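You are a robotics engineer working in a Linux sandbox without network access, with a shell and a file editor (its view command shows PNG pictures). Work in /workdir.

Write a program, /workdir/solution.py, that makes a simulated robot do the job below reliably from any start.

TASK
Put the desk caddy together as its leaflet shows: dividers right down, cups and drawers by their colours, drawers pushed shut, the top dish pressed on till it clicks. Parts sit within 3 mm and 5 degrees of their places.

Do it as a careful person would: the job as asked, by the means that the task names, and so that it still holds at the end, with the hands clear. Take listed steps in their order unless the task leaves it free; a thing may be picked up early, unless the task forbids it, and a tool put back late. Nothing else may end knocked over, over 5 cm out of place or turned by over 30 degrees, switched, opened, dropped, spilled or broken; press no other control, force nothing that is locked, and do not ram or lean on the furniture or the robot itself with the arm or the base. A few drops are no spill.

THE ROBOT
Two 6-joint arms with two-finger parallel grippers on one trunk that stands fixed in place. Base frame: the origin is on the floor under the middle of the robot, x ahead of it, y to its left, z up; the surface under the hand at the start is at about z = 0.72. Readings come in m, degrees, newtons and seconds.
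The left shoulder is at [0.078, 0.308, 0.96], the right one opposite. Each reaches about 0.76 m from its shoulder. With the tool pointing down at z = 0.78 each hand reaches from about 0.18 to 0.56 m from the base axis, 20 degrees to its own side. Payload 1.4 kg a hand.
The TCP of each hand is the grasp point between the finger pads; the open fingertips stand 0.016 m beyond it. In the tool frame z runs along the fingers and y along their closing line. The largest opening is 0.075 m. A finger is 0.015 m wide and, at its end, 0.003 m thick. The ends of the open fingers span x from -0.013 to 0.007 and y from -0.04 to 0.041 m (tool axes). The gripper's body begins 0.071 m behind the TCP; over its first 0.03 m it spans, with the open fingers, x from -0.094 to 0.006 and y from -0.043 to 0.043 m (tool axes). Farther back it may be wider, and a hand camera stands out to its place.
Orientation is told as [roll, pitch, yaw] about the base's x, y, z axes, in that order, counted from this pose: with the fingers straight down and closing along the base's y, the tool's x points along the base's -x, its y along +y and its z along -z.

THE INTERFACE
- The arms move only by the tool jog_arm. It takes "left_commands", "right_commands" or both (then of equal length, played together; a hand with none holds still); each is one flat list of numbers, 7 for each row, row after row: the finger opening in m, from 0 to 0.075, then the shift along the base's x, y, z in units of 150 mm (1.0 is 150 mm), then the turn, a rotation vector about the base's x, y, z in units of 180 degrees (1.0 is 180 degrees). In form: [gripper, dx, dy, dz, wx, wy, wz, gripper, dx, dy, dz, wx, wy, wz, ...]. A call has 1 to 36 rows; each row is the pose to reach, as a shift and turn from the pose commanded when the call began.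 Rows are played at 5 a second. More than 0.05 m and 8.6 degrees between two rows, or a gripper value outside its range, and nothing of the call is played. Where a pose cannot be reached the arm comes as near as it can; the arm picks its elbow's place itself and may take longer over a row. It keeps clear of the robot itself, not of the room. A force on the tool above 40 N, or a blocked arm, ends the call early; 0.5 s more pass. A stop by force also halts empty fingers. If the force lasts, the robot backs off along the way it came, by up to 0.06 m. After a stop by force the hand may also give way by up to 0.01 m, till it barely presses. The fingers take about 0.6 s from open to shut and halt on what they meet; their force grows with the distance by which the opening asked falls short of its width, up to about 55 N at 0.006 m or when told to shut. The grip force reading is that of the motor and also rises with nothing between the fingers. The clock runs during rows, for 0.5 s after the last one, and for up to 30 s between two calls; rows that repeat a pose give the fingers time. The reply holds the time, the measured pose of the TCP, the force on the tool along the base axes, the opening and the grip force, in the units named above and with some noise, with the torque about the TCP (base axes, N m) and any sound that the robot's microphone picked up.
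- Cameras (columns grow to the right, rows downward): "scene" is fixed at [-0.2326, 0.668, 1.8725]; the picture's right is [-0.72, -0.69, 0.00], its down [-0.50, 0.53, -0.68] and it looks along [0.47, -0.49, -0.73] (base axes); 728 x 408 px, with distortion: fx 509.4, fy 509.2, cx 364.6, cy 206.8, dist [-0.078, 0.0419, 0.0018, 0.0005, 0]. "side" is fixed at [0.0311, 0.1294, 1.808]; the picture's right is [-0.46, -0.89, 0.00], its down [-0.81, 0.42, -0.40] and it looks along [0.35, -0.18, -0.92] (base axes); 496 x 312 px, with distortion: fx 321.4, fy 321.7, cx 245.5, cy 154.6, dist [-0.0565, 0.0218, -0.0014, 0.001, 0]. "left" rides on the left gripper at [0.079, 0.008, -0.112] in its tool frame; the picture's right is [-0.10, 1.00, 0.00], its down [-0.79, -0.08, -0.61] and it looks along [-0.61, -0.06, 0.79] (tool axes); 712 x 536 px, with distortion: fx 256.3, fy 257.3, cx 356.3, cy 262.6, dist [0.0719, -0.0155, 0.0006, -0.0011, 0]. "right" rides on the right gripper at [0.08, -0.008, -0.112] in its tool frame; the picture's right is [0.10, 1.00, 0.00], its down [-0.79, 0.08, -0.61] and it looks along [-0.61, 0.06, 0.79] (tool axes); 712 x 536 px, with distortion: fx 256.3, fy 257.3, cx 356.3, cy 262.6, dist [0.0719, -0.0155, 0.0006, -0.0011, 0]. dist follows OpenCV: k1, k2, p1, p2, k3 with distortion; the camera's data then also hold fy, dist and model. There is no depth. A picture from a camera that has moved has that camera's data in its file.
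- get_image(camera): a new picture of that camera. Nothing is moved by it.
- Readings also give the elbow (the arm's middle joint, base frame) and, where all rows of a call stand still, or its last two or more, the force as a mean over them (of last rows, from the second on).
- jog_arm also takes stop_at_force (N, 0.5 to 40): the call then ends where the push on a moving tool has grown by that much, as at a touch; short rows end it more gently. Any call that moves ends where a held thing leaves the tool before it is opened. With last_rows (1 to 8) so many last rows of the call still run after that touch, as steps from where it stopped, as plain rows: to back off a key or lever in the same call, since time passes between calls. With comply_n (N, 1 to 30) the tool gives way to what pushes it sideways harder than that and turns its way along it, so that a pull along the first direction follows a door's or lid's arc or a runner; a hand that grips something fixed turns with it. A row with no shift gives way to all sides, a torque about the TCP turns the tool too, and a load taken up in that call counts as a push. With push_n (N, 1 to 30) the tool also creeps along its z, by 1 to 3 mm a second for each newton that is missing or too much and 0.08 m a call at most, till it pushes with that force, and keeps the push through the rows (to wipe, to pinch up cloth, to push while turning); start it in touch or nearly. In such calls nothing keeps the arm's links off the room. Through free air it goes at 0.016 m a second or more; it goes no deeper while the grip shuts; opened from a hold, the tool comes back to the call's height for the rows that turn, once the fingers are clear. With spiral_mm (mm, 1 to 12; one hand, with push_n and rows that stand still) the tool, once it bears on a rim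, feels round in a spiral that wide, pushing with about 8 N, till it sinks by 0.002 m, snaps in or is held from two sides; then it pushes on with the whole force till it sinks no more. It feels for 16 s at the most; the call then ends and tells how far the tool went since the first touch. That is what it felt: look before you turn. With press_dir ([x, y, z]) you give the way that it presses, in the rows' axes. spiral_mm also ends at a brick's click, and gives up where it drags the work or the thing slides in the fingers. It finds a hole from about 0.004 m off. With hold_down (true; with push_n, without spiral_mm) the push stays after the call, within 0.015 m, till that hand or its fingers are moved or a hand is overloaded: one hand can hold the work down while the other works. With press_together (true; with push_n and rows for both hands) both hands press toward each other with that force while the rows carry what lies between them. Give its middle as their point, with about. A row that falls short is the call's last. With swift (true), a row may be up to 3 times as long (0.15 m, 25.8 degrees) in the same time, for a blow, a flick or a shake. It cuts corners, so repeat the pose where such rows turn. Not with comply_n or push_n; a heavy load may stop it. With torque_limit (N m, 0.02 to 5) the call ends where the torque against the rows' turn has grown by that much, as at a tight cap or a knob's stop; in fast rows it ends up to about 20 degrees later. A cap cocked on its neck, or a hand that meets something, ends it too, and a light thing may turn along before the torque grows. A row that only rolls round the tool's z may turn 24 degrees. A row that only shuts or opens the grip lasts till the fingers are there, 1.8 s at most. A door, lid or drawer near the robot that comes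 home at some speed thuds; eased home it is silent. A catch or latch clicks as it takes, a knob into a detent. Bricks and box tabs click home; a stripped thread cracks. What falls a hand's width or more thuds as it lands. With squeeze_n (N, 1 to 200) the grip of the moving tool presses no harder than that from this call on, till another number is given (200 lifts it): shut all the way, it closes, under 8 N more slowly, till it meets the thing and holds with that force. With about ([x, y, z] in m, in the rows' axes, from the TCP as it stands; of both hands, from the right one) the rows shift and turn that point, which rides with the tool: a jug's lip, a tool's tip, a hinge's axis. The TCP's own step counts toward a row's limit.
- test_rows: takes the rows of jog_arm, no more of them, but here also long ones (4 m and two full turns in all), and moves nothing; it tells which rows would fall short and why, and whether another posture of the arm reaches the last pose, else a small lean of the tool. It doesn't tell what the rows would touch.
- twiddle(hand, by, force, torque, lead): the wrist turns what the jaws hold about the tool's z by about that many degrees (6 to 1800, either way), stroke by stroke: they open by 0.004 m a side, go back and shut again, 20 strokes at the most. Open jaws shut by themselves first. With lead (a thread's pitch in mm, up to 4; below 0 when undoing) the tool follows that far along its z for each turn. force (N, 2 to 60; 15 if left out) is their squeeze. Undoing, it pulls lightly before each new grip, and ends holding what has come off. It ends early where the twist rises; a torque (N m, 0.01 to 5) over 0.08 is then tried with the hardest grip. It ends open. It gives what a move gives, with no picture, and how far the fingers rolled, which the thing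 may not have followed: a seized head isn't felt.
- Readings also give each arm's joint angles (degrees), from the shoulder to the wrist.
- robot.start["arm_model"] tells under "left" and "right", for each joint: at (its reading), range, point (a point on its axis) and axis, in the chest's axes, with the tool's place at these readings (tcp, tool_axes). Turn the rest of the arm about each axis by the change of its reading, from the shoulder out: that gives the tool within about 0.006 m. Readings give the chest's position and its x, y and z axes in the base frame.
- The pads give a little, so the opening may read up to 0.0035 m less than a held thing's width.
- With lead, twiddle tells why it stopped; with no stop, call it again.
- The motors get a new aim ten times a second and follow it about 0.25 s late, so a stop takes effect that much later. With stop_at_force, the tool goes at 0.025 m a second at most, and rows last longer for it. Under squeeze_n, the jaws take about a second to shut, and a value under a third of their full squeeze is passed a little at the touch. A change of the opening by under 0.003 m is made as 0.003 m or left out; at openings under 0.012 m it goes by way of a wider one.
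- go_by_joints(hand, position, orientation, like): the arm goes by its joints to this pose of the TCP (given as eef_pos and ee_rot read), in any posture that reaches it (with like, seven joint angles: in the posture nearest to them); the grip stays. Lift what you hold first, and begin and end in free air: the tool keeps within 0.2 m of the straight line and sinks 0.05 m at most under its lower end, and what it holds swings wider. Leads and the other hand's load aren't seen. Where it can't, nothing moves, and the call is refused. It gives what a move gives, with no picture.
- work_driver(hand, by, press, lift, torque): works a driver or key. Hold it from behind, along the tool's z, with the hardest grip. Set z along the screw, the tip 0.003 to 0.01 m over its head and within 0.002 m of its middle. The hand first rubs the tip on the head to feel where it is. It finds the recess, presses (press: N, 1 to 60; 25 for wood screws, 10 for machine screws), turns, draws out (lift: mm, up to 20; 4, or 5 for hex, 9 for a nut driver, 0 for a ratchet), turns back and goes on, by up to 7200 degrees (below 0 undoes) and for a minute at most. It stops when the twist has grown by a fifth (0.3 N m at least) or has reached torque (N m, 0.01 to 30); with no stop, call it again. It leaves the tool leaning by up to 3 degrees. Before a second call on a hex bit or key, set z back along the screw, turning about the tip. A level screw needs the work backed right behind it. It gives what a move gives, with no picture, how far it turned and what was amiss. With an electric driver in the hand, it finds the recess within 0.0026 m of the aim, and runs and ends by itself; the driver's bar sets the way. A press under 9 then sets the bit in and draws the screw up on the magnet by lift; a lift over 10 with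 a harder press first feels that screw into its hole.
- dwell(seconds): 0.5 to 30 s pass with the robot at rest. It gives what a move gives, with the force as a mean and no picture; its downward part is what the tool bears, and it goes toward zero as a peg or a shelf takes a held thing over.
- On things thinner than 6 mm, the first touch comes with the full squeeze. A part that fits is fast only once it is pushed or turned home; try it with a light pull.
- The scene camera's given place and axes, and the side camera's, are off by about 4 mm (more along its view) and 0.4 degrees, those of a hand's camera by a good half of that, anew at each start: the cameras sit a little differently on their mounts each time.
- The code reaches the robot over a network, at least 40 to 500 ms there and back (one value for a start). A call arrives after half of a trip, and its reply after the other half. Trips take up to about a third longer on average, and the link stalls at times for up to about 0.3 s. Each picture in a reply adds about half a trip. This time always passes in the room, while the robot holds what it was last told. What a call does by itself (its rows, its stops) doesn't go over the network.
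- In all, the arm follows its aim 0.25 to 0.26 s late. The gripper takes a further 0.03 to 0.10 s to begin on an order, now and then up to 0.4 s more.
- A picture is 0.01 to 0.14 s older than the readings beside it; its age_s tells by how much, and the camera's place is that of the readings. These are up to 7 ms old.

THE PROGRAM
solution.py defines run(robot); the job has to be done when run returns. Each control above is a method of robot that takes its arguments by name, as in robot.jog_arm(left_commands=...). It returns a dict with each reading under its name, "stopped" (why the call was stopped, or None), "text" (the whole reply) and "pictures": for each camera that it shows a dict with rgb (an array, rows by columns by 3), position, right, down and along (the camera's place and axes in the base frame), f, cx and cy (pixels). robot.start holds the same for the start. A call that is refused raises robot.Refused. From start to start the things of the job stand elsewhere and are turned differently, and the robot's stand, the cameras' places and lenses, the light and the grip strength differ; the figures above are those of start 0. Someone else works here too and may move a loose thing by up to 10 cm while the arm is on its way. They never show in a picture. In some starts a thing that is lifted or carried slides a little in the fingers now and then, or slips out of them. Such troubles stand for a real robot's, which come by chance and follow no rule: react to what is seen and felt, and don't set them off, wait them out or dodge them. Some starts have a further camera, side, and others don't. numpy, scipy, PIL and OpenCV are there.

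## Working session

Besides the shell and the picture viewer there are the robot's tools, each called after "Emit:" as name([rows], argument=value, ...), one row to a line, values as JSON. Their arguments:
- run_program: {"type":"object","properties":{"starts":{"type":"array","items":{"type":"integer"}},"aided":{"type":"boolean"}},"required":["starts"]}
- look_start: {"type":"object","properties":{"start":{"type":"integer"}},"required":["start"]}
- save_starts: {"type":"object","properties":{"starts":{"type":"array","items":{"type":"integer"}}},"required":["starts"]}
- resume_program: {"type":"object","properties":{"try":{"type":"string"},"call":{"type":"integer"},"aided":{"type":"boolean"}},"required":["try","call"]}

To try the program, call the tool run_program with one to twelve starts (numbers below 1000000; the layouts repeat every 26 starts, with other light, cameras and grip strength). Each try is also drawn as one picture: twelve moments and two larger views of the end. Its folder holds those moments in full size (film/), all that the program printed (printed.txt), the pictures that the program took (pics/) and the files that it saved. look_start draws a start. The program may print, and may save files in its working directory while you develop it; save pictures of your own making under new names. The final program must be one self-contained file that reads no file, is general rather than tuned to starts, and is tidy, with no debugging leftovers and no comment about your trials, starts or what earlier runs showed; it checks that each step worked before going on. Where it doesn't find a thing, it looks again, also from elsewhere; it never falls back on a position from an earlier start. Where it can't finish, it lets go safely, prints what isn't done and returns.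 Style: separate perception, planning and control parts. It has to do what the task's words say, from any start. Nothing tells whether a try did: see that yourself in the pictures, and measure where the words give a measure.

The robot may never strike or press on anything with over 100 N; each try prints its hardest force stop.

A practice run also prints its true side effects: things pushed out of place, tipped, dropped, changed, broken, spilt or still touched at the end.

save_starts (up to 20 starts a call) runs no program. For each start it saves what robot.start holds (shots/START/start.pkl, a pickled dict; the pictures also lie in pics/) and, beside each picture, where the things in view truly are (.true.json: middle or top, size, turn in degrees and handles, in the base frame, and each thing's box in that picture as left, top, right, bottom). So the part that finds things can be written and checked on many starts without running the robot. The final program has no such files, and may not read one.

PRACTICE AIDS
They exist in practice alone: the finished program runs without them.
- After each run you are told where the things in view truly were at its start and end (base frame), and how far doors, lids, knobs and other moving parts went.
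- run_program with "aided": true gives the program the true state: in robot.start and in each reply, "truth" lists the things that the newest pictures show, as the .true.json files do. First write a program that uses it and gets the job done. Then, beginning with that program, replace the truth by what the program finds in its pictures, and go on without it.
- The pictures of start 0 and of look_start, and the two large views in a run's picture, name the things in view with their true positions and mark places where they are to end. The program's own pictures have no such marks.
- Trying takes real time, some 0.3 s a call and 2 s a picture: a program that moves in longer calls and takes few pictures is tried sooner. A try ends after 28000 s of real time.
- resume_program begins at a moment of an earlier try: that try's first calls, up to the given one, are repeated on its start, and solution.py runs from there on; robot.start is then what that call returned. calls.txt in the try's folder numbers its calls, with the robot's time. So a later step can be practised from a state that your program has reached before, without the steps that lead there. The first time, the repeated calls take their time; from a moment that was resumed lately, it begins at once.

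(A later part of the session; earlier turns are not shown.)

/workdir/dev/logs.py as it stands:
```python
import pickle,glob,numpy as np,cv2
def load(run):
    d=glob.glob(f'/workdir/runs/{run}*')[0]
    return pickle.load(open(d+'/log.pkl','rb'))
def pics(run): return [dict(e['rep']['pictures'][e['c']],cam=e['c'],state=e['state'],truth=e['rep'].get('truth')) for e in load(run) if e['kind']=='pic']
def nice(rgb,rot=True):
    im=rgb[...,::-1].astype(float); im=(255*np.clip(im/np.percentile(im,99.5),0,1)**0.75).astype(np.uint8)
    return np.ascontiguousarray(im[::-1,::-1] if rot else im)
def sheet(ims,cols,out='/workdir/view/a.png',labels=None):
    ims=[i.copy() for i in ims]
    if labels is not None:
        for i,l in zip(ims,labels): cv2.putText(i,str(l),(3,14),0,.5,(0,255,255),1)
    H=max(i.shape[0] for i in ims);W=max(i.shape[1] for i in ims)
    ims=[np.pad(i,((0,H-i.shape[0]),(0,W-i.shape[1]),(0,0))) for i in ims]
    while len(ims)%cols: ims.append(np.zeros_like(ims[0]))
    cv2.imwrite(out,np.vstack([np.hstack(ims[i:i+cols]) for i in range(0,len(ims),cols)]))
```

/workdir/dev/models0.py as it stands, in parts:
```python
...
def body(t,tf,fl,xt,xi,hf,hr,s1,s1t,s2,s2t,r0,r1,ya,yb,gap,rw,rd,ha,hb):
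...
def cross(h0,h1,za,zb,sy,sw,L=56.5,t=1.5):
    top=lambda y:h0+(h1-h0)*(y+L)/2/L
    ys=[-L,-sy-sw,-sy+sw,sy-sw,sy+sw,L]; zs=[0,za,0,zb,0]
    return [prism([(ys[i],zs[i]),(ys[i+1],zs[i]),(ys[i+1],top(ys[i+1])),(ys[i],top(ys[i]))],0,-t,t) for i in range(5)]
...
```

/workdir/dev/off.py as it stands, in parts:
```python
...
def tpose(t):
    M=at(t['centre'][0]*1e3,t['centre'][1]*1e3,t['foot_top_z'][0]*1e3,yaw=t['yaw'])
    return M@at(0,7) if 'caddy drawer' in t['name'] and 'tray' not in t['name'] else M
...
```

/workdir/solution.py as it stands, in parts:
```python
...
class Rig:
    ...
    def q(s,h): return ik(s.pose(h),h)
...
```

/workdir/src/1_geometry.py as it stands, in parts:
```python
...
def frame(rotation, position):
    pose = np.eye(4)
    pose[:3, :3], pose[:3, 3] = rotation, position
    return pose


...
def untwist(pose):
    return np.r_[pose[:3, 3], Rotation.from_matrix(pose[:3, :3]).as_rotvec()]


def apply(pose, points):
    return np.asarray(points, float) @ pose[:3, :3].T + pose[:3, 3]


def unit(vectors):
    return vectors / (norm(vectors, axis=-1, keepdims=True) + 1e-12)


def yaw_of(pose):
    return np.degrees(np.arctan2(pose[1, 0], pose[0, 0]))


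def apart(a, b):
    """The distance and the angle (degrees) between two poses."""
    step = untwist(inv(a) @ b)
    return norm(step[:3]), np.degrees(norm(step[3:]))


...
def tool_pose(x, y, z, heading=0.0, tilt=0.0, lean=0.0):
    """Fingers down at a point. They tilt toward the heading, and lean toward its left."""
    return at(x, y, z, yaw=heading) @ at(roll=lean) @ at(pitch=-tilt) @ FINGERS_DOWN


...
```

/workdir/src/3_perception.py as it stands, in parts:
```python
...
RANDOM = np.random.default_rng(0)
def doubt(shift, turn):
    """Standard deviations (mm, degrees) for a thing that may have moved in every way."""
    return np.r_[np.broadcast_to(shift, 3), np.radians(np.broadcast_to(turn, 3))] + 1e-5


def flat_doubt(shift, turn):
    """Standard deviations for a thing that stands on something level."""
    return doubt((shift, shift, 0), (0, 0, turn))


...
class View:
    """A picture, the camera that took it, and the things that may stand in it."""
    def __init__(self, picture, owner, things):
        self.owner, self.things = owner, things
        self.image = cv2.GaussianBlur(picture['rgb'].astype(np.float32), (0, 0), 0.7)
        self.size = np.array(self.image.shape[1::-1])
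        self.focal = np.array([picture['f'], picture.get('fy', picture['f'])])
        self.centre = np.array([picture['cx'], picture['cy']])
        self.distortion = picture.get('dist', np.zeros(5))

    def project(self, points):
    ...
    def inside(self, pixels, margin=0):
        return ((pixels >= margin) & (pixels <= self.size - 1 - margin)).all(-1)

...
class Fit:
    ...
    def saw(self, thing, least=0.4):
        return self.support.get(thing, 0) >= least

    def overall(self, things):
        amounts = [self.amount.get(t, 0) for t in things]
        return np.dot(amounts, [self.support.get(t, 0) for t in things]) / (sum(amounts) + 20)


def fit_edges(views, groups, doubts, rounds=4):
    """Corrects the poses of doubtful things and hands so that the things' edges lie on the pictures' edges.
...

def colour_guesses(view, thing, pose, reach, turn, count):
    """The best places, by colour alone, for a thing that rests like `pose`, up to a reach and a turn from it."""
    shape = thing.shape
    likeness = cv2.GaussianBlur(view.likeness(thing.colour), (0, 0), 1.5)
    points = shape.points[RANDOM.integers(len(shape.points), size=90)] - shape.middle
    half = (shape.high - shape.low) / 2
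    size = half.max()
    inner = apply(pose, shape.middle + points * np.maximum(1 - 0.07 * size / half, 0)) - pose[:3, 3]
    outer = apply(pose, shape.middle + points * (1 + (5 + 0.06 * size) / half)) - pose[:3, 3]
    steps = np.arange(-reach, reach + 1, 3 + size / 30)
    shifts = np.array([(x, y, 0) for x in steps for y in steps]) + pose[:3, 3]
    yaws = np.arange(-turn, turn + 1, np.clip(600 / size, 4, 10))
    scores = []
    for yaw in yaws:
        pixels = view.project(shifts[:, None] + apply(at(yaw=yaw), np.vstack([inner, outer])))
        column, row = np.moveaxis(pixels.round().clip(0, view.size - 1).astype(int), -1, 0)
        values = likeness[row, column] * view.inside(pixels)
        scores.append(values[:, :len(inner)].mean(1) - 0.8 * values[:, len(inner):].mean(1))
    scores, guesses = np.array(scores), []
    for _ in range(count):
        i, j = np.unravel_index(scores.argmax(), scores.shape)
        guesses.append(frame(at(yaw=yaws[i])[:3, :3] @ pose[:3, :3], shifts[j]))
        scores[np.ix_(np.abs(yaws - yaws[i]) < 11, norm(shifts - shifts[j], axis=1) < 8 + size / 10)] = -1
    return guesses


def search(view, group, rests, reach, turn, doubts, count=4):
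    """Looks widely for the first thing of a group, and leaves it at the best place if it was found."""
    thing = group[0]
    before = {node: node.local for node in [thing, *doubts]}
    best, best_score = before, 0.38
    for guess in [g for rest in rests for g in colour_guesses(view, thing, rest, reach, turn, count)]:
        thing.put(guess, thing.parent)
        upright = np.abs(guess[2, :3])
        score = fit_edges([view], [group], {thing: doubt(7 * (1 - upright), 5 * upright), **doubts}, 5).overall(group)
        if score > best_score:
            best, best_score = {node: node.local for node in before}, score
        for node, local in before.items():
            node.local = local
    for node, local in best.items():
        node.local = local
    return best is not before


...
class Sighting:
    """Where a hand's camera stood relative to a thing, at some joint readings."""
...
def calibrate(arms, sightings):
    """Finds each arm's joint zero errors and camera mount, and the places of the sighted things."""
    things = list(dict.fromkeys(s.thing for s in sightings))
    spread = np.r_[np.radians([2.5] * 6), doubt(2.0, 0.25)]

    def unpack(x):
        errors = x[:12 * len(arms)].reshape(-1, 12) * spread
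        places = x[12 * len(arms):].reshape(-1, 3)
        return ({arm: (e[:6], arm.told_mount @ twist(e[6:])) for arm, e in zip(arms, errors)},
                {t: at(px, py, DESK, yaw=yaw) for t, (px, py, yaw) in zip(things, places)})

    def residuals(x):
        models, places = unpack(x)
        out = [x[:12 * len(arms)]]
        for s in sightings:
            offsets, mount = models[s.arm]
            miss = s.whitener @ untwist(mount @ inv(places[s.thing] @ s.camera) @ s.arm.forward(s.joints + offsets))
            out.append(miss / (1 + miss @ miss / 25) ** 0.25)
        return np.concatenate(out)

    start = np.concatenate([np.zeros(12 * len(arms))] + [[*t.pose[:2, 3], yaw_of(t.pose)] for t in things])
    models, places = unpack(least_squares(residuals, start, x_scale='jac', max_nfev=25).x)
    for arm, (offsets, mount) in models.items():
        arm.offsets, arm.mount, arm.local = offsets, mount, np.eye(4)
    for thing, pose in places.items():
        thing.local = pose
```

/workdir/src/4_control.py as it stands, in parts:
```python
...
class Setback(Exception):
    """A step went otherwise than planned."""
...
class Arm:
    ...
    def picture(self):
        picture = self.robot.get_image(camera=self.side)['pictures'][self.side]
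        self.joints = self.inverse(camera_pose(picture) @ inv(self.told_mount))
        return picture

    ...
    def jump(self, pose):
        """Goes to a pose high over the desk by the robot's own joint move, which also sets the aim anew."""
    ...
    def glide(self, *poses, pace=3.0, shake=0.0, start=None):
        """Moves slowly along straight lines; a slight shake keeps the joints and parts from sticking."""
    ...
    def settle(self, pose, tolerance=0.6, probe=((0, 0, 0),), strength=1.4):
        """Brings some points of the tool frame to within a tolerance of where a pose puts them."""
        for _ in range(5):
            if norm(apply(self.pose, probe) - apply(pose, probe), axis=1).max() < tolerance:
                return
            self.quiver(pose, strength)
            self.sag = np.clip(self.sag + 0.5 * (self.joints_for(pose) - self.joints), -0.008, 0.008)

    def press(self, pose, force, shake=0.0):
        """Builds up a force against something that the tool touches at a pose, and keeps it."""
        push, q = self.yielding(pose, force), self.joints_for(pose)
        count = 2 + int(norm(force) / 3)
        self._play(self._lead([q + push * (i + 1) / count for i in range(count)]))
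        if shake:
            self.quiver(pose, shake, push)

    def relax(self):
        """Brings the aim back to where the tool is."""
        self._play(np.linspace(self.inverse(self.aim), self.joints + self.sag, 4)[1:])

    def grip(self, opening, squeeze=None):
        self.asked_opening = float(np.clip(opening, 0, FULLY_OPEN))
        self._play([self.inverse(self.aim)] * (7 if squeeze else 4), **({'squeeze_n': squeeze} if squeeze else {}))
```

```bash
cd /workdir/src
python3 - <<'EOF'
s=open('3_perception.py').read()
s=s.replace("np.array([picture['cx'], picture['cy']])","np.array([picture['cx'], picture['cy']]) - 0.5")
a=s.index("def colour_guesses"); b=s.index("def search(")
s=s[:a]+'''def colour_guesses(view, group, rest, reach, turn, count):
    """The best places, by colour alone, for a group whose first thing rests like `rest`, within a reach and a turn."""
    probes = []
    for thing in group:
        shape = thing.shape
        points = shape.points[RANDOM.integers(len(shape.points), size=30 + 90 // len(group))] - shape.middle
        half = (shape.high - shape.low) / 2
        inner = points * RANDOM.uniform(0.2, 0.8, (len(points), 1)) ** 0.33
        outer = points * (1 + (5 + 0.06 * half.max()) / half)
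        pose = rest @ inv(group[0].pose) @ thing.pose
        probes.append((cv2.GaussianBlur(view.likeness(thing.colour), (0, 0), 2.0),
                       apply(pose, shape.middle + np.array([inner, outer])) - rest[:3, 3]))
    size = (group[0].shape.high - group[0].shape.low).max()
    steps = np.arange(-reach, reach + 1, 3 + size / 60)
    shifts = np.array([(x, y, 0) for x in steps for y in steps]) + rest[:3, 3]
    yaws = np.arange(-turn, turn + 1, np.clip(1200 / size, 4, 10))
    scores = np.zeros((len(yaws), len(shifts)))
    for (i, yaw), (likeness, points) in itertools.product(enumerate(yaws), probes):
        pixels = view.project(shifts[:, None, None] + apply(at(yaw=yaw), points))
        column, row = np.moveaxis(pixels.round().clip(0, view.size - 1).astype(int), -1, 0)
        seen = view.inside(pixels)
        means = (likeness[row, column] * seen).sum(2) / (seen.sum(2) + 0.3 * points.shape[1])
        scores[i] += means[:, 0] - 0.8 * means[:, 1]
    guesses = []
    for _ in range(count):
        i, j = np.unravel_index(scores.argmax(), scores.shape)
        guesses.append(frame(at(yaw=yaws[i])[:3, :3] @ rest[:3, :3], shifts[j]))
        scores[np.ix_(np.abs(yaws - yaws[i]) < 11, norm(shifts - shifts[j], axis=1) < 8 + size / 20)] = -9
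    return guesses


'''+s[b:]
s=s.replace("colour_guesses(view, thing, rest,","colour_guesses(view, group, rest,")
s=s.replace("spread = np.r_[np.radians([2.5] * 6), doubt(2.0, 0.25)]","spread = np.r_[np.radians([0.8, 1.3, 1.5, 2.0, 2.0, 2.5]), doubt((1.5, 1.5, 3.0), 0.25)]")
s+='''
class Scene:
    """What the robot knows of the things on the desk, and its ways to learn more."""

    def __init__(self, kit, arms):
        self.kit, self.arms = kit, arms
        self.known, self.sightings = [], []

    def view(self, arm):
        return View(arm.picture(), arm, self.known + [t for a in self.arms for t in (*a.fingers, a.palm)])

    def group(self, base):
        """A tray with what is still packed on it, or the body."""
        return [base] + [p for p in self.kit.parts if p.parent is base and base is not self.kit.body]

    def discover(self, arm, base, x, y):
        """Searches a picture for the body or a tray in a wide region round (x, y)."""
        group = self.group(base)
        self.known += [t for t in group if t not in self.known]
        base.local = at(z=-1000)
        return search(self.view(arm), group, [at(x, y, DESK, yaw=-90)], 150, 48, {arm: doubt(5, 2)})

    def sight(self, arm, base):
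        """Takes a picture of the body or a tray to calibrate the arm by."""
        view, group = self.view(arm), self.group(base)
        fit = [fit_edges([view], [group], {arm: doubt(8, turn)}) for turn in (3, 1.5)][-1]
        dev_fit('sight', [view], fit)  #dev
        if fit.overall(group) < 0.48:
            return False
        whitener = np.linalg.cholesky(inv(inv(fit.information) + np.diag(doubt(0.9, 0.2) ** 2))).T
        self.sightings.append(Sighting(arm, arm.joints, base, inv(base.pose) @ arm.camera, whitener))
        calibrate(self.arms, self.sightings)
        return True

    def look(self, arms, base, part=None, part_doubt=None, base_doubt=flat_doubt(3, 1.5)):
        """Measures the hands, the body or a tray, and a part against each other."""
        views = [self.view(arm) for arm in arms]
        doubts = {base: base_doubt, **{arm: doubt(2.5, 0.5) for arm in arms}}
        if part is not None:
            doubts[part] = part_doubt
        groups = [[t for t in self.group(base) if t is not part], [part] if part else []]
        dev_before(views, groups, doubts)  #dev
        fit = fit_edges(views, groups, doubts)
        dev_fit('look', views, fit, part)  #dev
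        return fit

'''
open('3_perception.py','w').write(s)
EOF
cat > 5_job.py <<'EOF'

# ======================================================================== planning

CARRY_HEIGHT = 118.0
WORK_PLACE = (508.0, -90.0)
POSTS = {'left': tool_pose(-125, -125, 195, heading=42, tilt=35),
         'right': tool_pose(52, -168, 160, heading=156, tilt=38)}
FINGERTIP = np.array([-2.0, 0.0, 16.0])


@dataclass
class Handling:
    """How a kind of part is held and put in.

    grasps: tool poses in the part's axes, the best first. way: the part's poses in the axes of its seat,
    from just outside to where it is let go."""
    side: str
    width: float
    spare: float
    squeeze: float
    grasps: list
    way: list
    leans: tuple = (0,)


def handling_of(part):
    top = part.shape.high[2]
    if 'long' in part.name:
        rim = 50 + (top - 54) * 0.72
        return Handling('right', 3, 22, 50, [tool_pose(0, 0, top - 7, 180, tilt) for tilt in (18, 25, 32)],
                        [at(5, 0, rim + 11), at(-0.8, 0, rim + 5, pitch=0.5), at(-1.2, 0, rim - 5, pitch=0.5),
                         at(-1, 0, rim - 17), at(-0.5, 0, 20), at(z=8), at()], tuple(range(0, 21, 2)))
    if 'cross' in part.name:
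        return Handling('right', 3, 22, 50, [tool_pose(0, -7, 54, 90, tilt) for tilt in (18, 21)],
                        [at(0, -3, 83), at(0, -3, 72), at(0, -2, 62), at(0, 0.5, 57), at(0, 1, 46), at(0, 0.8, 33),
                         at(0, 0.3, 21), at(z=10), at()])
    if 'cup' in part.name:
        rim = 74 if 'blue' in part.name else 55
        return Handling('right', 54, 21, 15, [tool_pose(0, 0, top - 1, 90, tilt) for tilt in (14, 19, 24, 30)],
                        [at(z=rim + 10), at(z=rim - 3), at(z=rim - 14), at(z=rim - 28), at(z=12), at()])
    if 'drawer' in part.name:
        return Handling('left', 53, 22, 22, [tool_pose(0, -42, 22, 90, tilt) for tilt in (30, 26, 22, 34)],
                        [at(0, y, 0.5) for y in (-124, -110, -98, -82, -66)])
    return Handling('left', 53, 22, 18, [tool_pose(0, 0, 26, 90, tilt) for tilt in (16, 21, 26, 31)],
                    [at(z=16), at(z=4), at(z=1)])


def comfortable(arm, pose):
    """The pose, drawn toward the shoulder and tilted outward as far as the arm needs."""
    outward = unit(np.r_[pose[:2, 3] - arm.shoulder[:2], 0])
    for _ in range(30):
        if arm.ease(pose) > 4:
            break
        if (pose @ arm.mount)[0, 3] < 200:
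            pose = at(x=3) @ pose
        else:
            turn = Rotation.from_rotvec(np.cross(outward, [0, 0, 1]) * np.radians(1.0)).as_matrix()
            pose = frame(turn @ pose[:3, :3], pose[:3, 3] - 2 * outward)
    return pose


def raised(arm, pose, height):
    """A pose that the arm can take over this one, with the TCP at least so high over the desk."""
    return comfortable(arm, at(z=max(0, DESK + height - pose[2, 3])) @ pose)


def choose_grasp(arm, part, handling, seat):
    """The grasp, and the lean given to the part, that the arm can best take at the part and at its seat."""
    def cost(option):
        (rank, grasp), lean = option
        taken = part.pose @ at(roll=lean) @ grasp
        ease = min(arm.ease(taken), arm.ease(at(z=15) @ taken) + 4,
                   *(arm.ease(seat @ place @ grasp) for place in (handling.way[0], handling.way[-1])))
        return rank + 0.5 * lean + 0.4 * max(0, 14 - ease) + 4 * max(0, 3 - ease)
    (_, grasp), lean = min(itertools.product(enumerate(handling.grasps), handling.leans), key=cost)
    return grasp, lean


def clearance(points, tray):
    """The least distance on the desk from some points to a tray."""
    beyond = np.abs(apply(inv(tray.pose), points)[:, :2]) - tray.shape.high[:2]
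    return beyond.max(1).min()


def awkwardness(pose, trays):
    """How ill a place of the body suits both arms and leaves room in front of the drawers' slots."""
    outline = [(x, y, 0) for x in (-120, 120) for y in (-60, 0, 60)] + [(x, -185, 0) for x in (-138, -42)]
    room = min(clearance(apply(pose, outline), tray) for tray in trays)
    return (((pose[0, 3] - WORK_PLACE[0]) / 12) ** 2 + ((yaw_of(pose) - WORK_PLACE[1]) / 8) ** 2
            + ((pose[1, 3] + 40) / 70) ** 2 + (max(0, 22 - room) / 8) ** 2)


def choose_work_place(pose, trays):
    def cost(place):
        distance, angle = apart(pose, place)
        return awkwardness(place, trays) + (distance / 50) ** 2 + (angle / 30) ** 2
    places = [at(x, pose[1, 3] + dy, DESK, yaw=yaw)
              for x in range(500, 525, 3) for dy in range(-100, 101, 5) for yaw in range(-102, -77, 2)]
    return min(places, key=cost)


# ======================================================================== the job


class Assembler:
    def __init__(self, robot):
        self.kit = Kit()
        self.arms = {side: Arm(robot, side) for side in ('right', 'left')}
        self.scene = Scene(self.kit, list(self.arms.values()))
        self.body = self.kit.body
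        self.trays = {'right': self.kit.dividers_tray, 'left': self.kit.drawers_tray}
        self.home = None

    def other(self, arm):
        return self.arms['left' if arm.side == 'right' else 'right']

    def seat(self, part):
        return self.body.pose @ self.kit.seats[part.name]

    # ---- getting about

    def travel(self, arm, pose, height=150.0, pace=28.0):
        """Rises, crosses over and comes down to a pose."""
        rise = raised(arm, arm.pose, height)
        arm.local = np.eye(4)
        arm.go(rise, raised(arm, pose, height), pose, pace=pace)

    def park(self, arm):
        if arm.pose[2, 3] < DESK + 190:
            arm.go(raised(arm, arm.pose, 200))
        arm.jump(tool_pose(320, 330 * arm.sign, 1000, tilt=8))

    def post(self, arm):
        """Sets a hand where its camera watches the other hand's work."""
        pose = comfortable(arm, self.body.pose @ POSTS[arm.side])
        if apart(arm.pose, pose)[0] > 20:
            self.travel(arm, pose)

    # ---- the survey

    def find_base(self, arm, base):
        """Finds the body or a tray, from further places if need be."""
        y = -30 if base is self.body else 280 * arm.sign
        heading = -20 * arm.sign * (base is self.body)
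        for dx, dy in ((0, 0), (-50, 0), (0, 90), (0, -90), (60, 0)):
            pose = tool_pose(425 + dx, y + dy - 4 * heading, 970, heading, 12)
            self.travel(arm, comfortable(arm, pose))
            if self.scene.discover(arm, base, 500 + dx, y + dy):
                return
        raise Setback(f'the {base.name} was not found')

    def survey(self):
        """Finds the body and the trays, and calibrates each arm from several views of them."""
        for arm in self.arms.values():
            self.park(arm)
        for arm in self.arms.values():
            s = -arm.sign
            for base, views in ((self.body, ((-20, -15, 180, 0, 22), (-40, -50, 180, 70, 20),
                                             (-110, -70, 180, 35, 40), (-10, 10, 200, -30, 25))),
                                (self.trays[arm.side], ((40, 20, 165, 0, 22), (-10, 20, 175, 60, 20),
                                                        (-10, -20, 175, -45, 20)))):
                self.find_base(arm, base)
                seen = self.scene.sight(arm, base)
                for dx, dy, z, heading, tilt in views:
                    x, y = base.pose[:2, 3]
                    self.travel(arm, comfortable(arm, tool_pose(x + dx, y + dy * s, DESK + z, heading * s, tilt)))
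                    seen += self.scene.sight(arm, base)
                if seen < 2:
                    raise Setback(f'the {base.name} could not be measured')
            self.park(arm)
        self.home = self.body.pose

    # ---- the body

    def shift_body(self, goal):
        """Slides the body over the desk by its tower."""
        arm = self.arms['left']
        grasps = [tool_pose(TOWER_X, 0, 96, 90, tilt) for tilt in (24, 30, 36, 42)]
        grasp = max(grasps, key=lambda g: min(16, arm.ease(at(z=30) @ self.body.pose @ g), arm.ease(goal @ g)))
        arm.grip(FULLY_OPEN)
        self.travel(arm, raised(arm, self.body.pose @ grasp, 150))
        if not self.scene.look([arm], self.body).saw(self.body):
            raise Setback('the body is not where it was')
        arm.glide(self.body.pose @ grasp, pace=8)
        arm.settle(self.body.pose @ grasp, 2.0, strength=1.0)
        arm.grip(0, 25)
        held = inv(arm.pose) @ self.body.pose
        arm.glide(goal @ grasp, pace=4)
        arm.relax()
        slid = arm.pose @ held
        self.body.local = at(*slid[:2, 3], DESK, yaw=yaw_of(slid))
        arm.grip(FULLY_OPEN)
        arm.glide(raised(arm, arm.pose, 150), pace=10)
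        self.scene.look([arm], self.body, base_doubt=flat_doubt(5, 3))

    # ---- the parts

    def pick(self, arm, part, handling):
        tray, top = self.trays[arm.side], part.shape.high[2]
        grasp, lean = choose_grasp(arm, part, handling, self.seat(part))
        dev_say('grasp', part.name, 'lean', lean, 'tilt', np.degrees(np.arccos(-grasp[2, 2])), 'ease', arm.ease(part.pose @ at(roll=lean) @ grasp))  #dev
        arm.grip(handling.width + handling.spare + 1.6 * lean)
        self.travel(arm, raised(arm, part.pose @ at(roll=lean) @ grasp, top + 55))
        for height in (top + 30, 0):
            fit = self.scene.look([arm], tray, part, flat_doubt(3, 2))
            if not fit.saw(part):
                raise Setback(f'the {part.name} is not where it was')
            taken = part.pose @ at(roll=lean) @ grasp
            arm.glide(raised(arm, taken, height) if height else taken, pace=6)
        arm.settle(taken, 1.5, strength=1.0)
        arm.grip(0, handling.squeeze)
        dev_say('gripped', arm.opening, untwist(inv(taken) @ arm.pose))  #dev
        if abs(arm.opening - handling.width + 1) > 3:
            raise Setback(f'the fingers missed the {part.name}')
        part.parent, part.local = arm, inv(grasp)
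        arm.glide(taken @ inv(grasp) @ at(z=25) @ grasp, pace=4)

    def measure_held(self, arm, part, shift, turn):
        fit = self.scene.look([arm, self.other(arm)], self.body, part, doubt(shift, turn))
        if not fit.saw(self.body) or not fit.saw(part, 0.35):
            raise Setback(f'the {part.name} or the body was not seen')

    def insert(self, arm, part, handling):
        def tool(place):
            return self.seat(part) @ place @ inv(part.local)

        start = handling.way[0]
        height = CARRY_HEIGHT + (arm.pose[2, 3] - part.pose[2, 3])
        self.travel(arm, comfortable(arm, tool(at(z=max(25, CARRY_HEIGHT - 10 - (self.kit.seats[part.name] @ start)[2, 3])) @ start)), height, pace=20)
        self.measure_held(arm, part, 4, 3)
        arm.glide(tool(start), pace=6)
        for _ in range(2):
            self.measure_held(arm, part, 1.5, 1)
            arm.settle(tool(start), 0.7, apply(part.local, part.shape.corners[:4]))
        last = tool(start)
        for place in handling.way[1:]:
            arm.glide(tool(place), shake=0.6, start=last)
            last = tool(place)
            dev_say('  way', place[:3, 3], dev_pose(inv(place) @ inv(self.seat(part)) @ part.pose), dev_truth(self, part))  #dev
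            lag = norm((inv(self.seat(part) @ place) @ part.pose)[:3, 3])
            if lag > 6:
                raise Setback(f'the {part.name} did not go in')
        if 'drawer' not in part.name:
            arm.press(last, np.array([0, 0, -6.0]), 0.6)
            dev_say('  pressed', dev_pose(inv(self.seat(part)) @ part.pose), dev_truth(self, part))  #dev
        arm.relax()
        part.put(part.pose, self.body)
        arm.grip(handling.width + 14)
        arm.glide(raised(arm, at(z=45) @ arm.pose, 0), pace=8)

    def with_fingertip(self, point, tilt):
        """The tool pose that sets the shut fingertips at a point of the body."""
        return self.body.pose @ tool_pose(*point, 90, tilt) @ at(*-FINGERTIP)

    def shut_drawer(self, arm, part):
        self.scene.look([arm, self.other(arm)], self.body, part, doubt((1, 4, 1), 1))
        x, y, z = apply(part.local, (0, -71, 14))
        arm.grip(0, 20)
        start = self.with_fingertip((x, y - 12, z), 45)
        arm.go(at(z=35) @ start, start)
        arm.settle(start, 1.5)
        arm.glide(self.with_fingertip((x, -71 + 3, z), 45), pace=4, shake=0.4)
        dev_say('  pushed', dev_truth(self, part))  #dev
        arm.glide(self.with_fingertip((x, -71 - 25, z + 10), 45), pace=8)
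        arm.go(self.with_fingertip((x, -120, 125), 30))
        part.local = self.kit.seats[part.name]

    def press_dish(self, arm, part):
        arm.grip(0, 20)
        tilt = max((10, 14, 18, 22), key=lambda t: min(12, arm.ease(self.with_fingertip((TOWER_X, 0, 125), t))))
        arm.go(self.with_fingertip((TOWER_X, 0, 125), tilt))
        touch = self.with_fingertip((TOWER_X, 0, 98), tilt)
        arm.glide(touch)
        arm.heard = ''
        for force in (12, 20, 28, 34):
            arm.press(touch, np.array([0, 0, -force]))
            dev_say('  press', force, dev_pose(inv(touch) @ arm.pose), dev_truth(self, part))  #dev
            if 'click' in arm.heard:
                break
        arm.relax()
        arm.glide(self.with_fingertip((TOWER_X, -20, 150), tilt + 8), pace=8)
        part.local = self.kit.seats[part.name]

    def is_seated(self, arm, part):
        fit = self.scene.look([arm, self.other(arm)], self.body, part, doubt(2, 2), flat_doubt(4, 2))
        distance, angle = apart(part.pose, self.seat(part))
        dev_say('SEATED?', part.name, distance, angle, dev_truth(self, part))  #dev
        return fit.saw(part, 0.3) and distance < 2.2 and angle < 3.5

    def fit_part(self, part):
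        handling = handling_of(part)
        arm = self.arms[handling.side]
        if apart(self.other(arm).pose, self.body.pose @ POSTS[self.other(arm).side])[0] > 40:
            self.park(arm)
        self.post(self.other(arm))
        self.pick(arm, part, handling)
        self.insert(arm, part, handling)
        if 'drawer' in part.name:
            self.shut_drawer(arm, part)
        if 'dish' in part.name:
            self.press_dish(arm, part)
        return self.is_seated(arm, part)

    def assemble(self):
        self.survey()
        trays = list(self.trays.values())
        dev_say('body', dev_pose(self.body.pose), awkwardness(self.body.pose, trays), dev_pose(choose_work_place(self.body.pose, trays)))  #dev
        if awkwardness(self.body.pose, trays) > 2.5:
            self.shift_body(choose_work_place(self.body.pose, trays))
        for part in self.kit.parts:
            try:
                self.fit_part(part)
            except Setback as setback:
                print(setback)
                dev_say('FAILED', setback)  #dev
                break
        for arm in self.arms.values():
            self.park(arm)


def run(robot):
    Assembler(robot).assemble()
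EOF
cat > /workdir/dev/hooks.py <<'EOF'


# ---------------------------------------------------------------- development hooks
import pickle, time, traceback, copy
np.set_printoptions(precision=1, suppress=True, linewidth=220)
DEV = dict(truth={}, calls=0, t=0, log=open('dev.txt', 'w'), looks=[], job=None)
TN = {'caddy body': 'body', 'caddy dividers tray': 'dividers tray', 'caddy drawers tray': 'drawers tray', 'blue pen cup': 'blue cup', 'pink clip cup': 'pink cup', 'red caddy drawer': 'red drawer', 'yellow caddy drawer': 'yellow drawer', 'green caddy drawer': 'green drawer', 'caddy top dish': 'top dish'}
class DevRobot:
    def __init__(s, r): s.r = r; s.start = r.start; s.Refused = r.Refused
    def __getattr__(s, n):
        def call(**k):
            DEV['calls'] += 1; rep = getattr(s.r, n)(**k); DEV['t'] = rep.get('t', DEV['t'])
            if rep.get('truth'):
                got = {}
                for t in rep['truth']: got.setdefault(TN.get(t['name'], t['name']), []).append(t)
                DEV['truth'].update(got)
            if n == 'get_image': rep['pictures'][k['camera']]['call'] = DEV['calls']; DEV['pic_' + k['camera']] = {a: b for a, b in rep['pictures'][k['camera']].items() if a != 'rgb'}
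            return rep
        return call
def dev_say(*a):
    print(f"[{DEV['calls']} {DEV['t']:.0f}s]", *[f'{v:.1f}' if isinstance(v, float) else v for v in a], file=DEV['log'], flush=True)
def dev_pose(M): return np.r_[M[:3, 3], Rotation.from_matrix(M[:3, :3]).as_euler('xyz', degrees=True)]
def dev_reply(arm, r):
    ex = [l for l in r['text'].split('\n') if l.strip() and not l.startswith(('left_', 'right_', 'chest', 't:', 'left joints', 'right joints', 'truth'))]
    if ex or r['stopped']: dev_say('   REPLY', r['stopped'], [e[:200] for e in ex], r[arm.side + '_ft_force'], arm.opening)
def dev_truth(job, part):
    b = DEV['truth'].get('body'); ts = DEV['truth'].get('sloped cross divider' if 'cross' in part.name else part.name)
    if not b or not ts: return ''
    B = at(*np.array(b[0]['centre'][:2]) * 1e3, DESK, yaw=b[0]['yaw']); S = inv(B @ job.kit.seats[part.name])
    d, t = min(((apply(S, np.array(t['centre']) * 1e3) - part.shape.middle, t) for t in ts), key=lambda p: norm(p[0]))
    return f"true {d} yaw {t['yaw'] - b[0]['yaw']:.0f} tilt {t.get('tilt')}"
def dev_state():
    job = DEV['job']; k = job.kit; things = [k.body, k.dividers_tray, k.drawers_tray] + k.parts
    return dict(things={t.name: (getattr(t.parent, 'name', None) or getattr(t.parent, 'side', None), t.local) for t in things},
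                arms={s: {f: copy.copy(getattr(a, f)) for f in ('joints', 'offsets', 'mount', 'told_mount', 'local', 'opening', 'aim', 'sag', 'asked_opening')} for s, a in job.arms.items()}, known=[t.name for t in job.scene.known], home=job.home)
def dev_name(n): return getattr(n, 'name', None) or n.side
def dev_before(views, groups, doubts):
    DEV['before'] = dict(state=dev_state(), groups=[[t.name for t in g] for g in groups], doubts={dev_name(n): d for n, d in doubts.items()})
def dev_fit(kind, views, fit, part=None):
    job = DEV['job']; DEV['looks'].append(dict(kind=kind, call=DEV['calls'], pics={v.owner.side: DEV['pic_' + v.owner.side] for v in views}, after=dev_state(), before=DEV.pop('before', None), support={t.name: s for t, s in fit.support.items()}))
    msg = ' '.join(f'{t.name[:7]}={s:.2f}/{fit.amount[t]:.0f}' for t, s in fit.support.items() if kind == 'sight' and t.parent is None or kind != 'sight' and (t is part or t.parent is None))
    if part is not None:
        was = DEV['looks'][-1]['before']['state']['things']; msg += f" moved {dev_pose(inv(was[part.name][1]) @ part.local)} body {dev_pose(inv(was['body'][1]) @ job.body.local)[[0, 1, 5]]}"
        if part.parent not in job.trays.values(): msg += f' | {dev_pose(inv(job.seat(part)) @ part.pose)} {dev_truth(job, part)}'
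    dev_say(' ', kind, msg)
def run(robot):
    t0 = time.process_time()
    try:
        DEV['job'] = job = Assembler(DevRobot(robot)); job.assemble()
    except Exception:
        dev_say('CRASH', traceback.format_exc()); print('CRASH', traceback.format_exc()[-600:])
    dev_say('END cpu', time.process_time() - t0); pickle.dump(DEV['looks'], open('looks.pkl', 'wb'))
EOF
cat > /workdir/dev/build.py <<'EOF'
import glob,sys
s=''.join(open(f).read() for f in sorted(glob.glob('/workdir/src/[1-9]_*.py')))
if 'final' in sys.argv: s=''.join(l for l in s.splitlines(True) if not l.rstrip().endswith('#dev'))
else: s+=open('/workdir/dev/hooks.py').read()
compile(s,'solution.py','exec'); open('/workdir/solution.py','w').write(s); print(len(s.splitlines()),'lines')
EOF
cd /workdir/dev; python3 build.py
cat > t16.py <<'EOF'
exec(open('/workdir/dev/off.py').read())
import json
class FR: start=pickle.load(open('/workdir/shots/0/start.pkl','rb'))
job=Assembler(FR); kit=job.kit
for s in range(26):
    for f in glob.glob(f'/workdir/shots/{s}/pics/*.true.json'):
        for t in json.load(open(f))['things']:
            for b in(kit.body,kit.dividers_tray,kit.drawers_tray):
                if TN.get(t['name'])==b.name: b.local=tpose(t)
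    trays=list(job.trays.values()); a=awkwardness(kit.body.pose,trays); w=choose_work_place(kit.body.pose,trays); d=apart(w,kit.body.pose)
    if a>2.5: kit.body.local=w
    out=[]
    for p in kit.parts:
        h=handling_of(p); arm=job.arms[h.side]; g,l=choose_grasp(arm,p,h,job.seat(p))
        out.append(f"{np.degrees(np.arccos(-g[2,2])):.0f}{'/%d'%l if l else ''}:{arm.ease(p.pose@at(roll=l)@g):.0f},{min(arm.ease(job.seat(p)@q@g) for q in h.way):.0f}")
    print(s,f'{a:.0f}>{awkwardness(w,trays):.1f} {d[0]:.0f}mm {d[1]:.0f}d',' '.join(out))
EOF
python3 t16.py
```

```text
1211 lines
0 21>0.2 50mm 6d 18:26,32 18/2:15,15 18:57,32 18:57,39 24:28,24 14:36,34 26:14,30 22:14,35 30:53,26 16:58,19
1 1>0.0 7mm 4d 18:14,32 18/8:9,9 18:64,25 18:63,36 30:27,31 14:49,30 30:18,36 30:23,36 30:58,36 16:53,26
2 4>0.0 12mm 5d 18:15,32 18/6:16,16 18:59,32 18:65,39 24:29,24 14:45,34 30:26,23 30:35,23 30:68,23 16:32,25
3 3>0.0 20mm 4d 18:28,31 18/6:20,13 18:65,30 18:62,38 24:36,18 14:40,32 30:16,23 30:16,23 30:56,23 16:55,28
4 18>0.1 46mm 8d 18:21,31 25/8:16,21 18:63,29 18:65,37 24:32,15 14:44,32 30:26,26 30:29,26 30:69,26 16:37,27
5 5>0.0 4mm 6d 18:13,32 18/10:16,15 18:65,31 18:64,39 24:37,21 14:47,33 30:21,23 30:27,23 30:62,23 16:46,26
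6 113>0.6 43mm 34d 18:16,34 18/8:17,21 18:63,38 18:65,43 19:37,23 14:47,38 30:27,20 30:39,20 30:67,20 21:41,20
7 1>0.4 20mm 3d 18/4:15,27 32/16:18,25 21:67,10 18:61,30 30:34,10 14:52,23 30:36,29 30:35,29 30:66,29 16:15,34
8 7>0.0 26mm 2d 18/2:13,32 18/10:13,14 18:66,30 18:62,38 24:35,19 14:52,33 30:28,23 30:35,23 30:71,23 16:27,28
9 33>0.1 55mm 4d 18:31,31 25/2:15,21 18:59,29 18:57,37 24:30,15 14:35,32 30:33,26 30:41,26 30:68,26 21:27,37
10 2>0.0 16mm 3d 18:31,25 32/2:13,14 18:59,17 18:57,33 30:24,22 14:35,28 30:19,31 30:24,31 30:60,31 16:50,28
11 34>0.2 52mm 26d 18:23,30 25/8:18,19 18:64,31 18:66,38 24:40,18 14:43,33 22:13,32 22:11,32 30:51,23 16:58,26
12 23>0.1 53mm 1d 18:20,31 18/8:17,13 18:66,31 18:66,38 24:34,19 14:44,33 30:20,26 30:26,26 30:61,26 16:48,25
13 13>0.1 41mm 0d 18:13,30 18/6:13,9 18:60,30 18:65,38 24:30,17 14:47,32 30:13,20 30:15,20 30:54,20 16:55,28
14 9>0.0 9mm 7d 18:34,31 25/2:18,21 18:63,28 18:57,37 24:35,14 14:36,31 30:25,23 30:29,23 30:68,23 16:38,29
15 1>0.0 7mm 8d 18:25,37 18/6:15,23 18:65,31 18:63,39 24:35,28 14:41,33 30:30,34 30:33,34 30:70,34 16:25,20
16 8>0.0 30mm 4d 18:25,31 25/6:14,21 18:62,28 18:63,37 24:32,14 14:41,31 30:29,23 30:32,23 30:70,23 16:29,29
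17 11>0.0 38mm 2d 18:19,31 18:10,11 18:53,29 18:56,37 24:15,16 14:36,32 30:40,23 30:46,23 30:61,23 26:24,47
18 29>0.1 39mm 8d 18:23,31 25/8:17,21 18:63,28 18:66,37 24:42,13 14:44,31 30:19,23 30:24,23 30:60,23 16:50,29
19 4>0.1 7mm 3d 18:27,30 25:15,19 18:52,30 18:52,37 24:9,16 14:28,32 30:21,20 30:29,20 30:62,20 16:44,29
20 18>0.2 47mm 0d 18:21,30 25/8:15,19 18:62,31 18:65,38 24:43,19 14:45,33 30:21,23 30:28,23 30:61,23 16:45,26
21 21>0.0 32mm 9d 18:32,32 18:14,14 18:57,30 18:54,38 24:26,19 14:32,33 30:24,23 30:29,23 30:66,23 16:40,28
22 55>0.1 16mm 16d 18:19,32 18/4:18,11 18:57,27 18:60,36 24:27,13 14:40,31 26:13,31 22:15,36 30:52,27 16:58,29
23 86>0.2 45mm 22d 18/2:14,31 25/12:12,22 18:64,27 18:63,36 30:32,31 14:50,30 30:20,30 30:25,30 30:61,30 16:48,28
24 25>0.1 55mm 8d 18:24,31 18/6:15,13 18:64,30 18:64,38 24:33,18 14:41,32 30:16,26 30:22,26 30:56,26 16:54,26
25 27>0.0 13mm 14d 18:23,32 18/8:19,15 18:66,31 18:65,38 24:36,21 14:43,33 30:16,20 30:16,20 30:56,20 16:55,28
```

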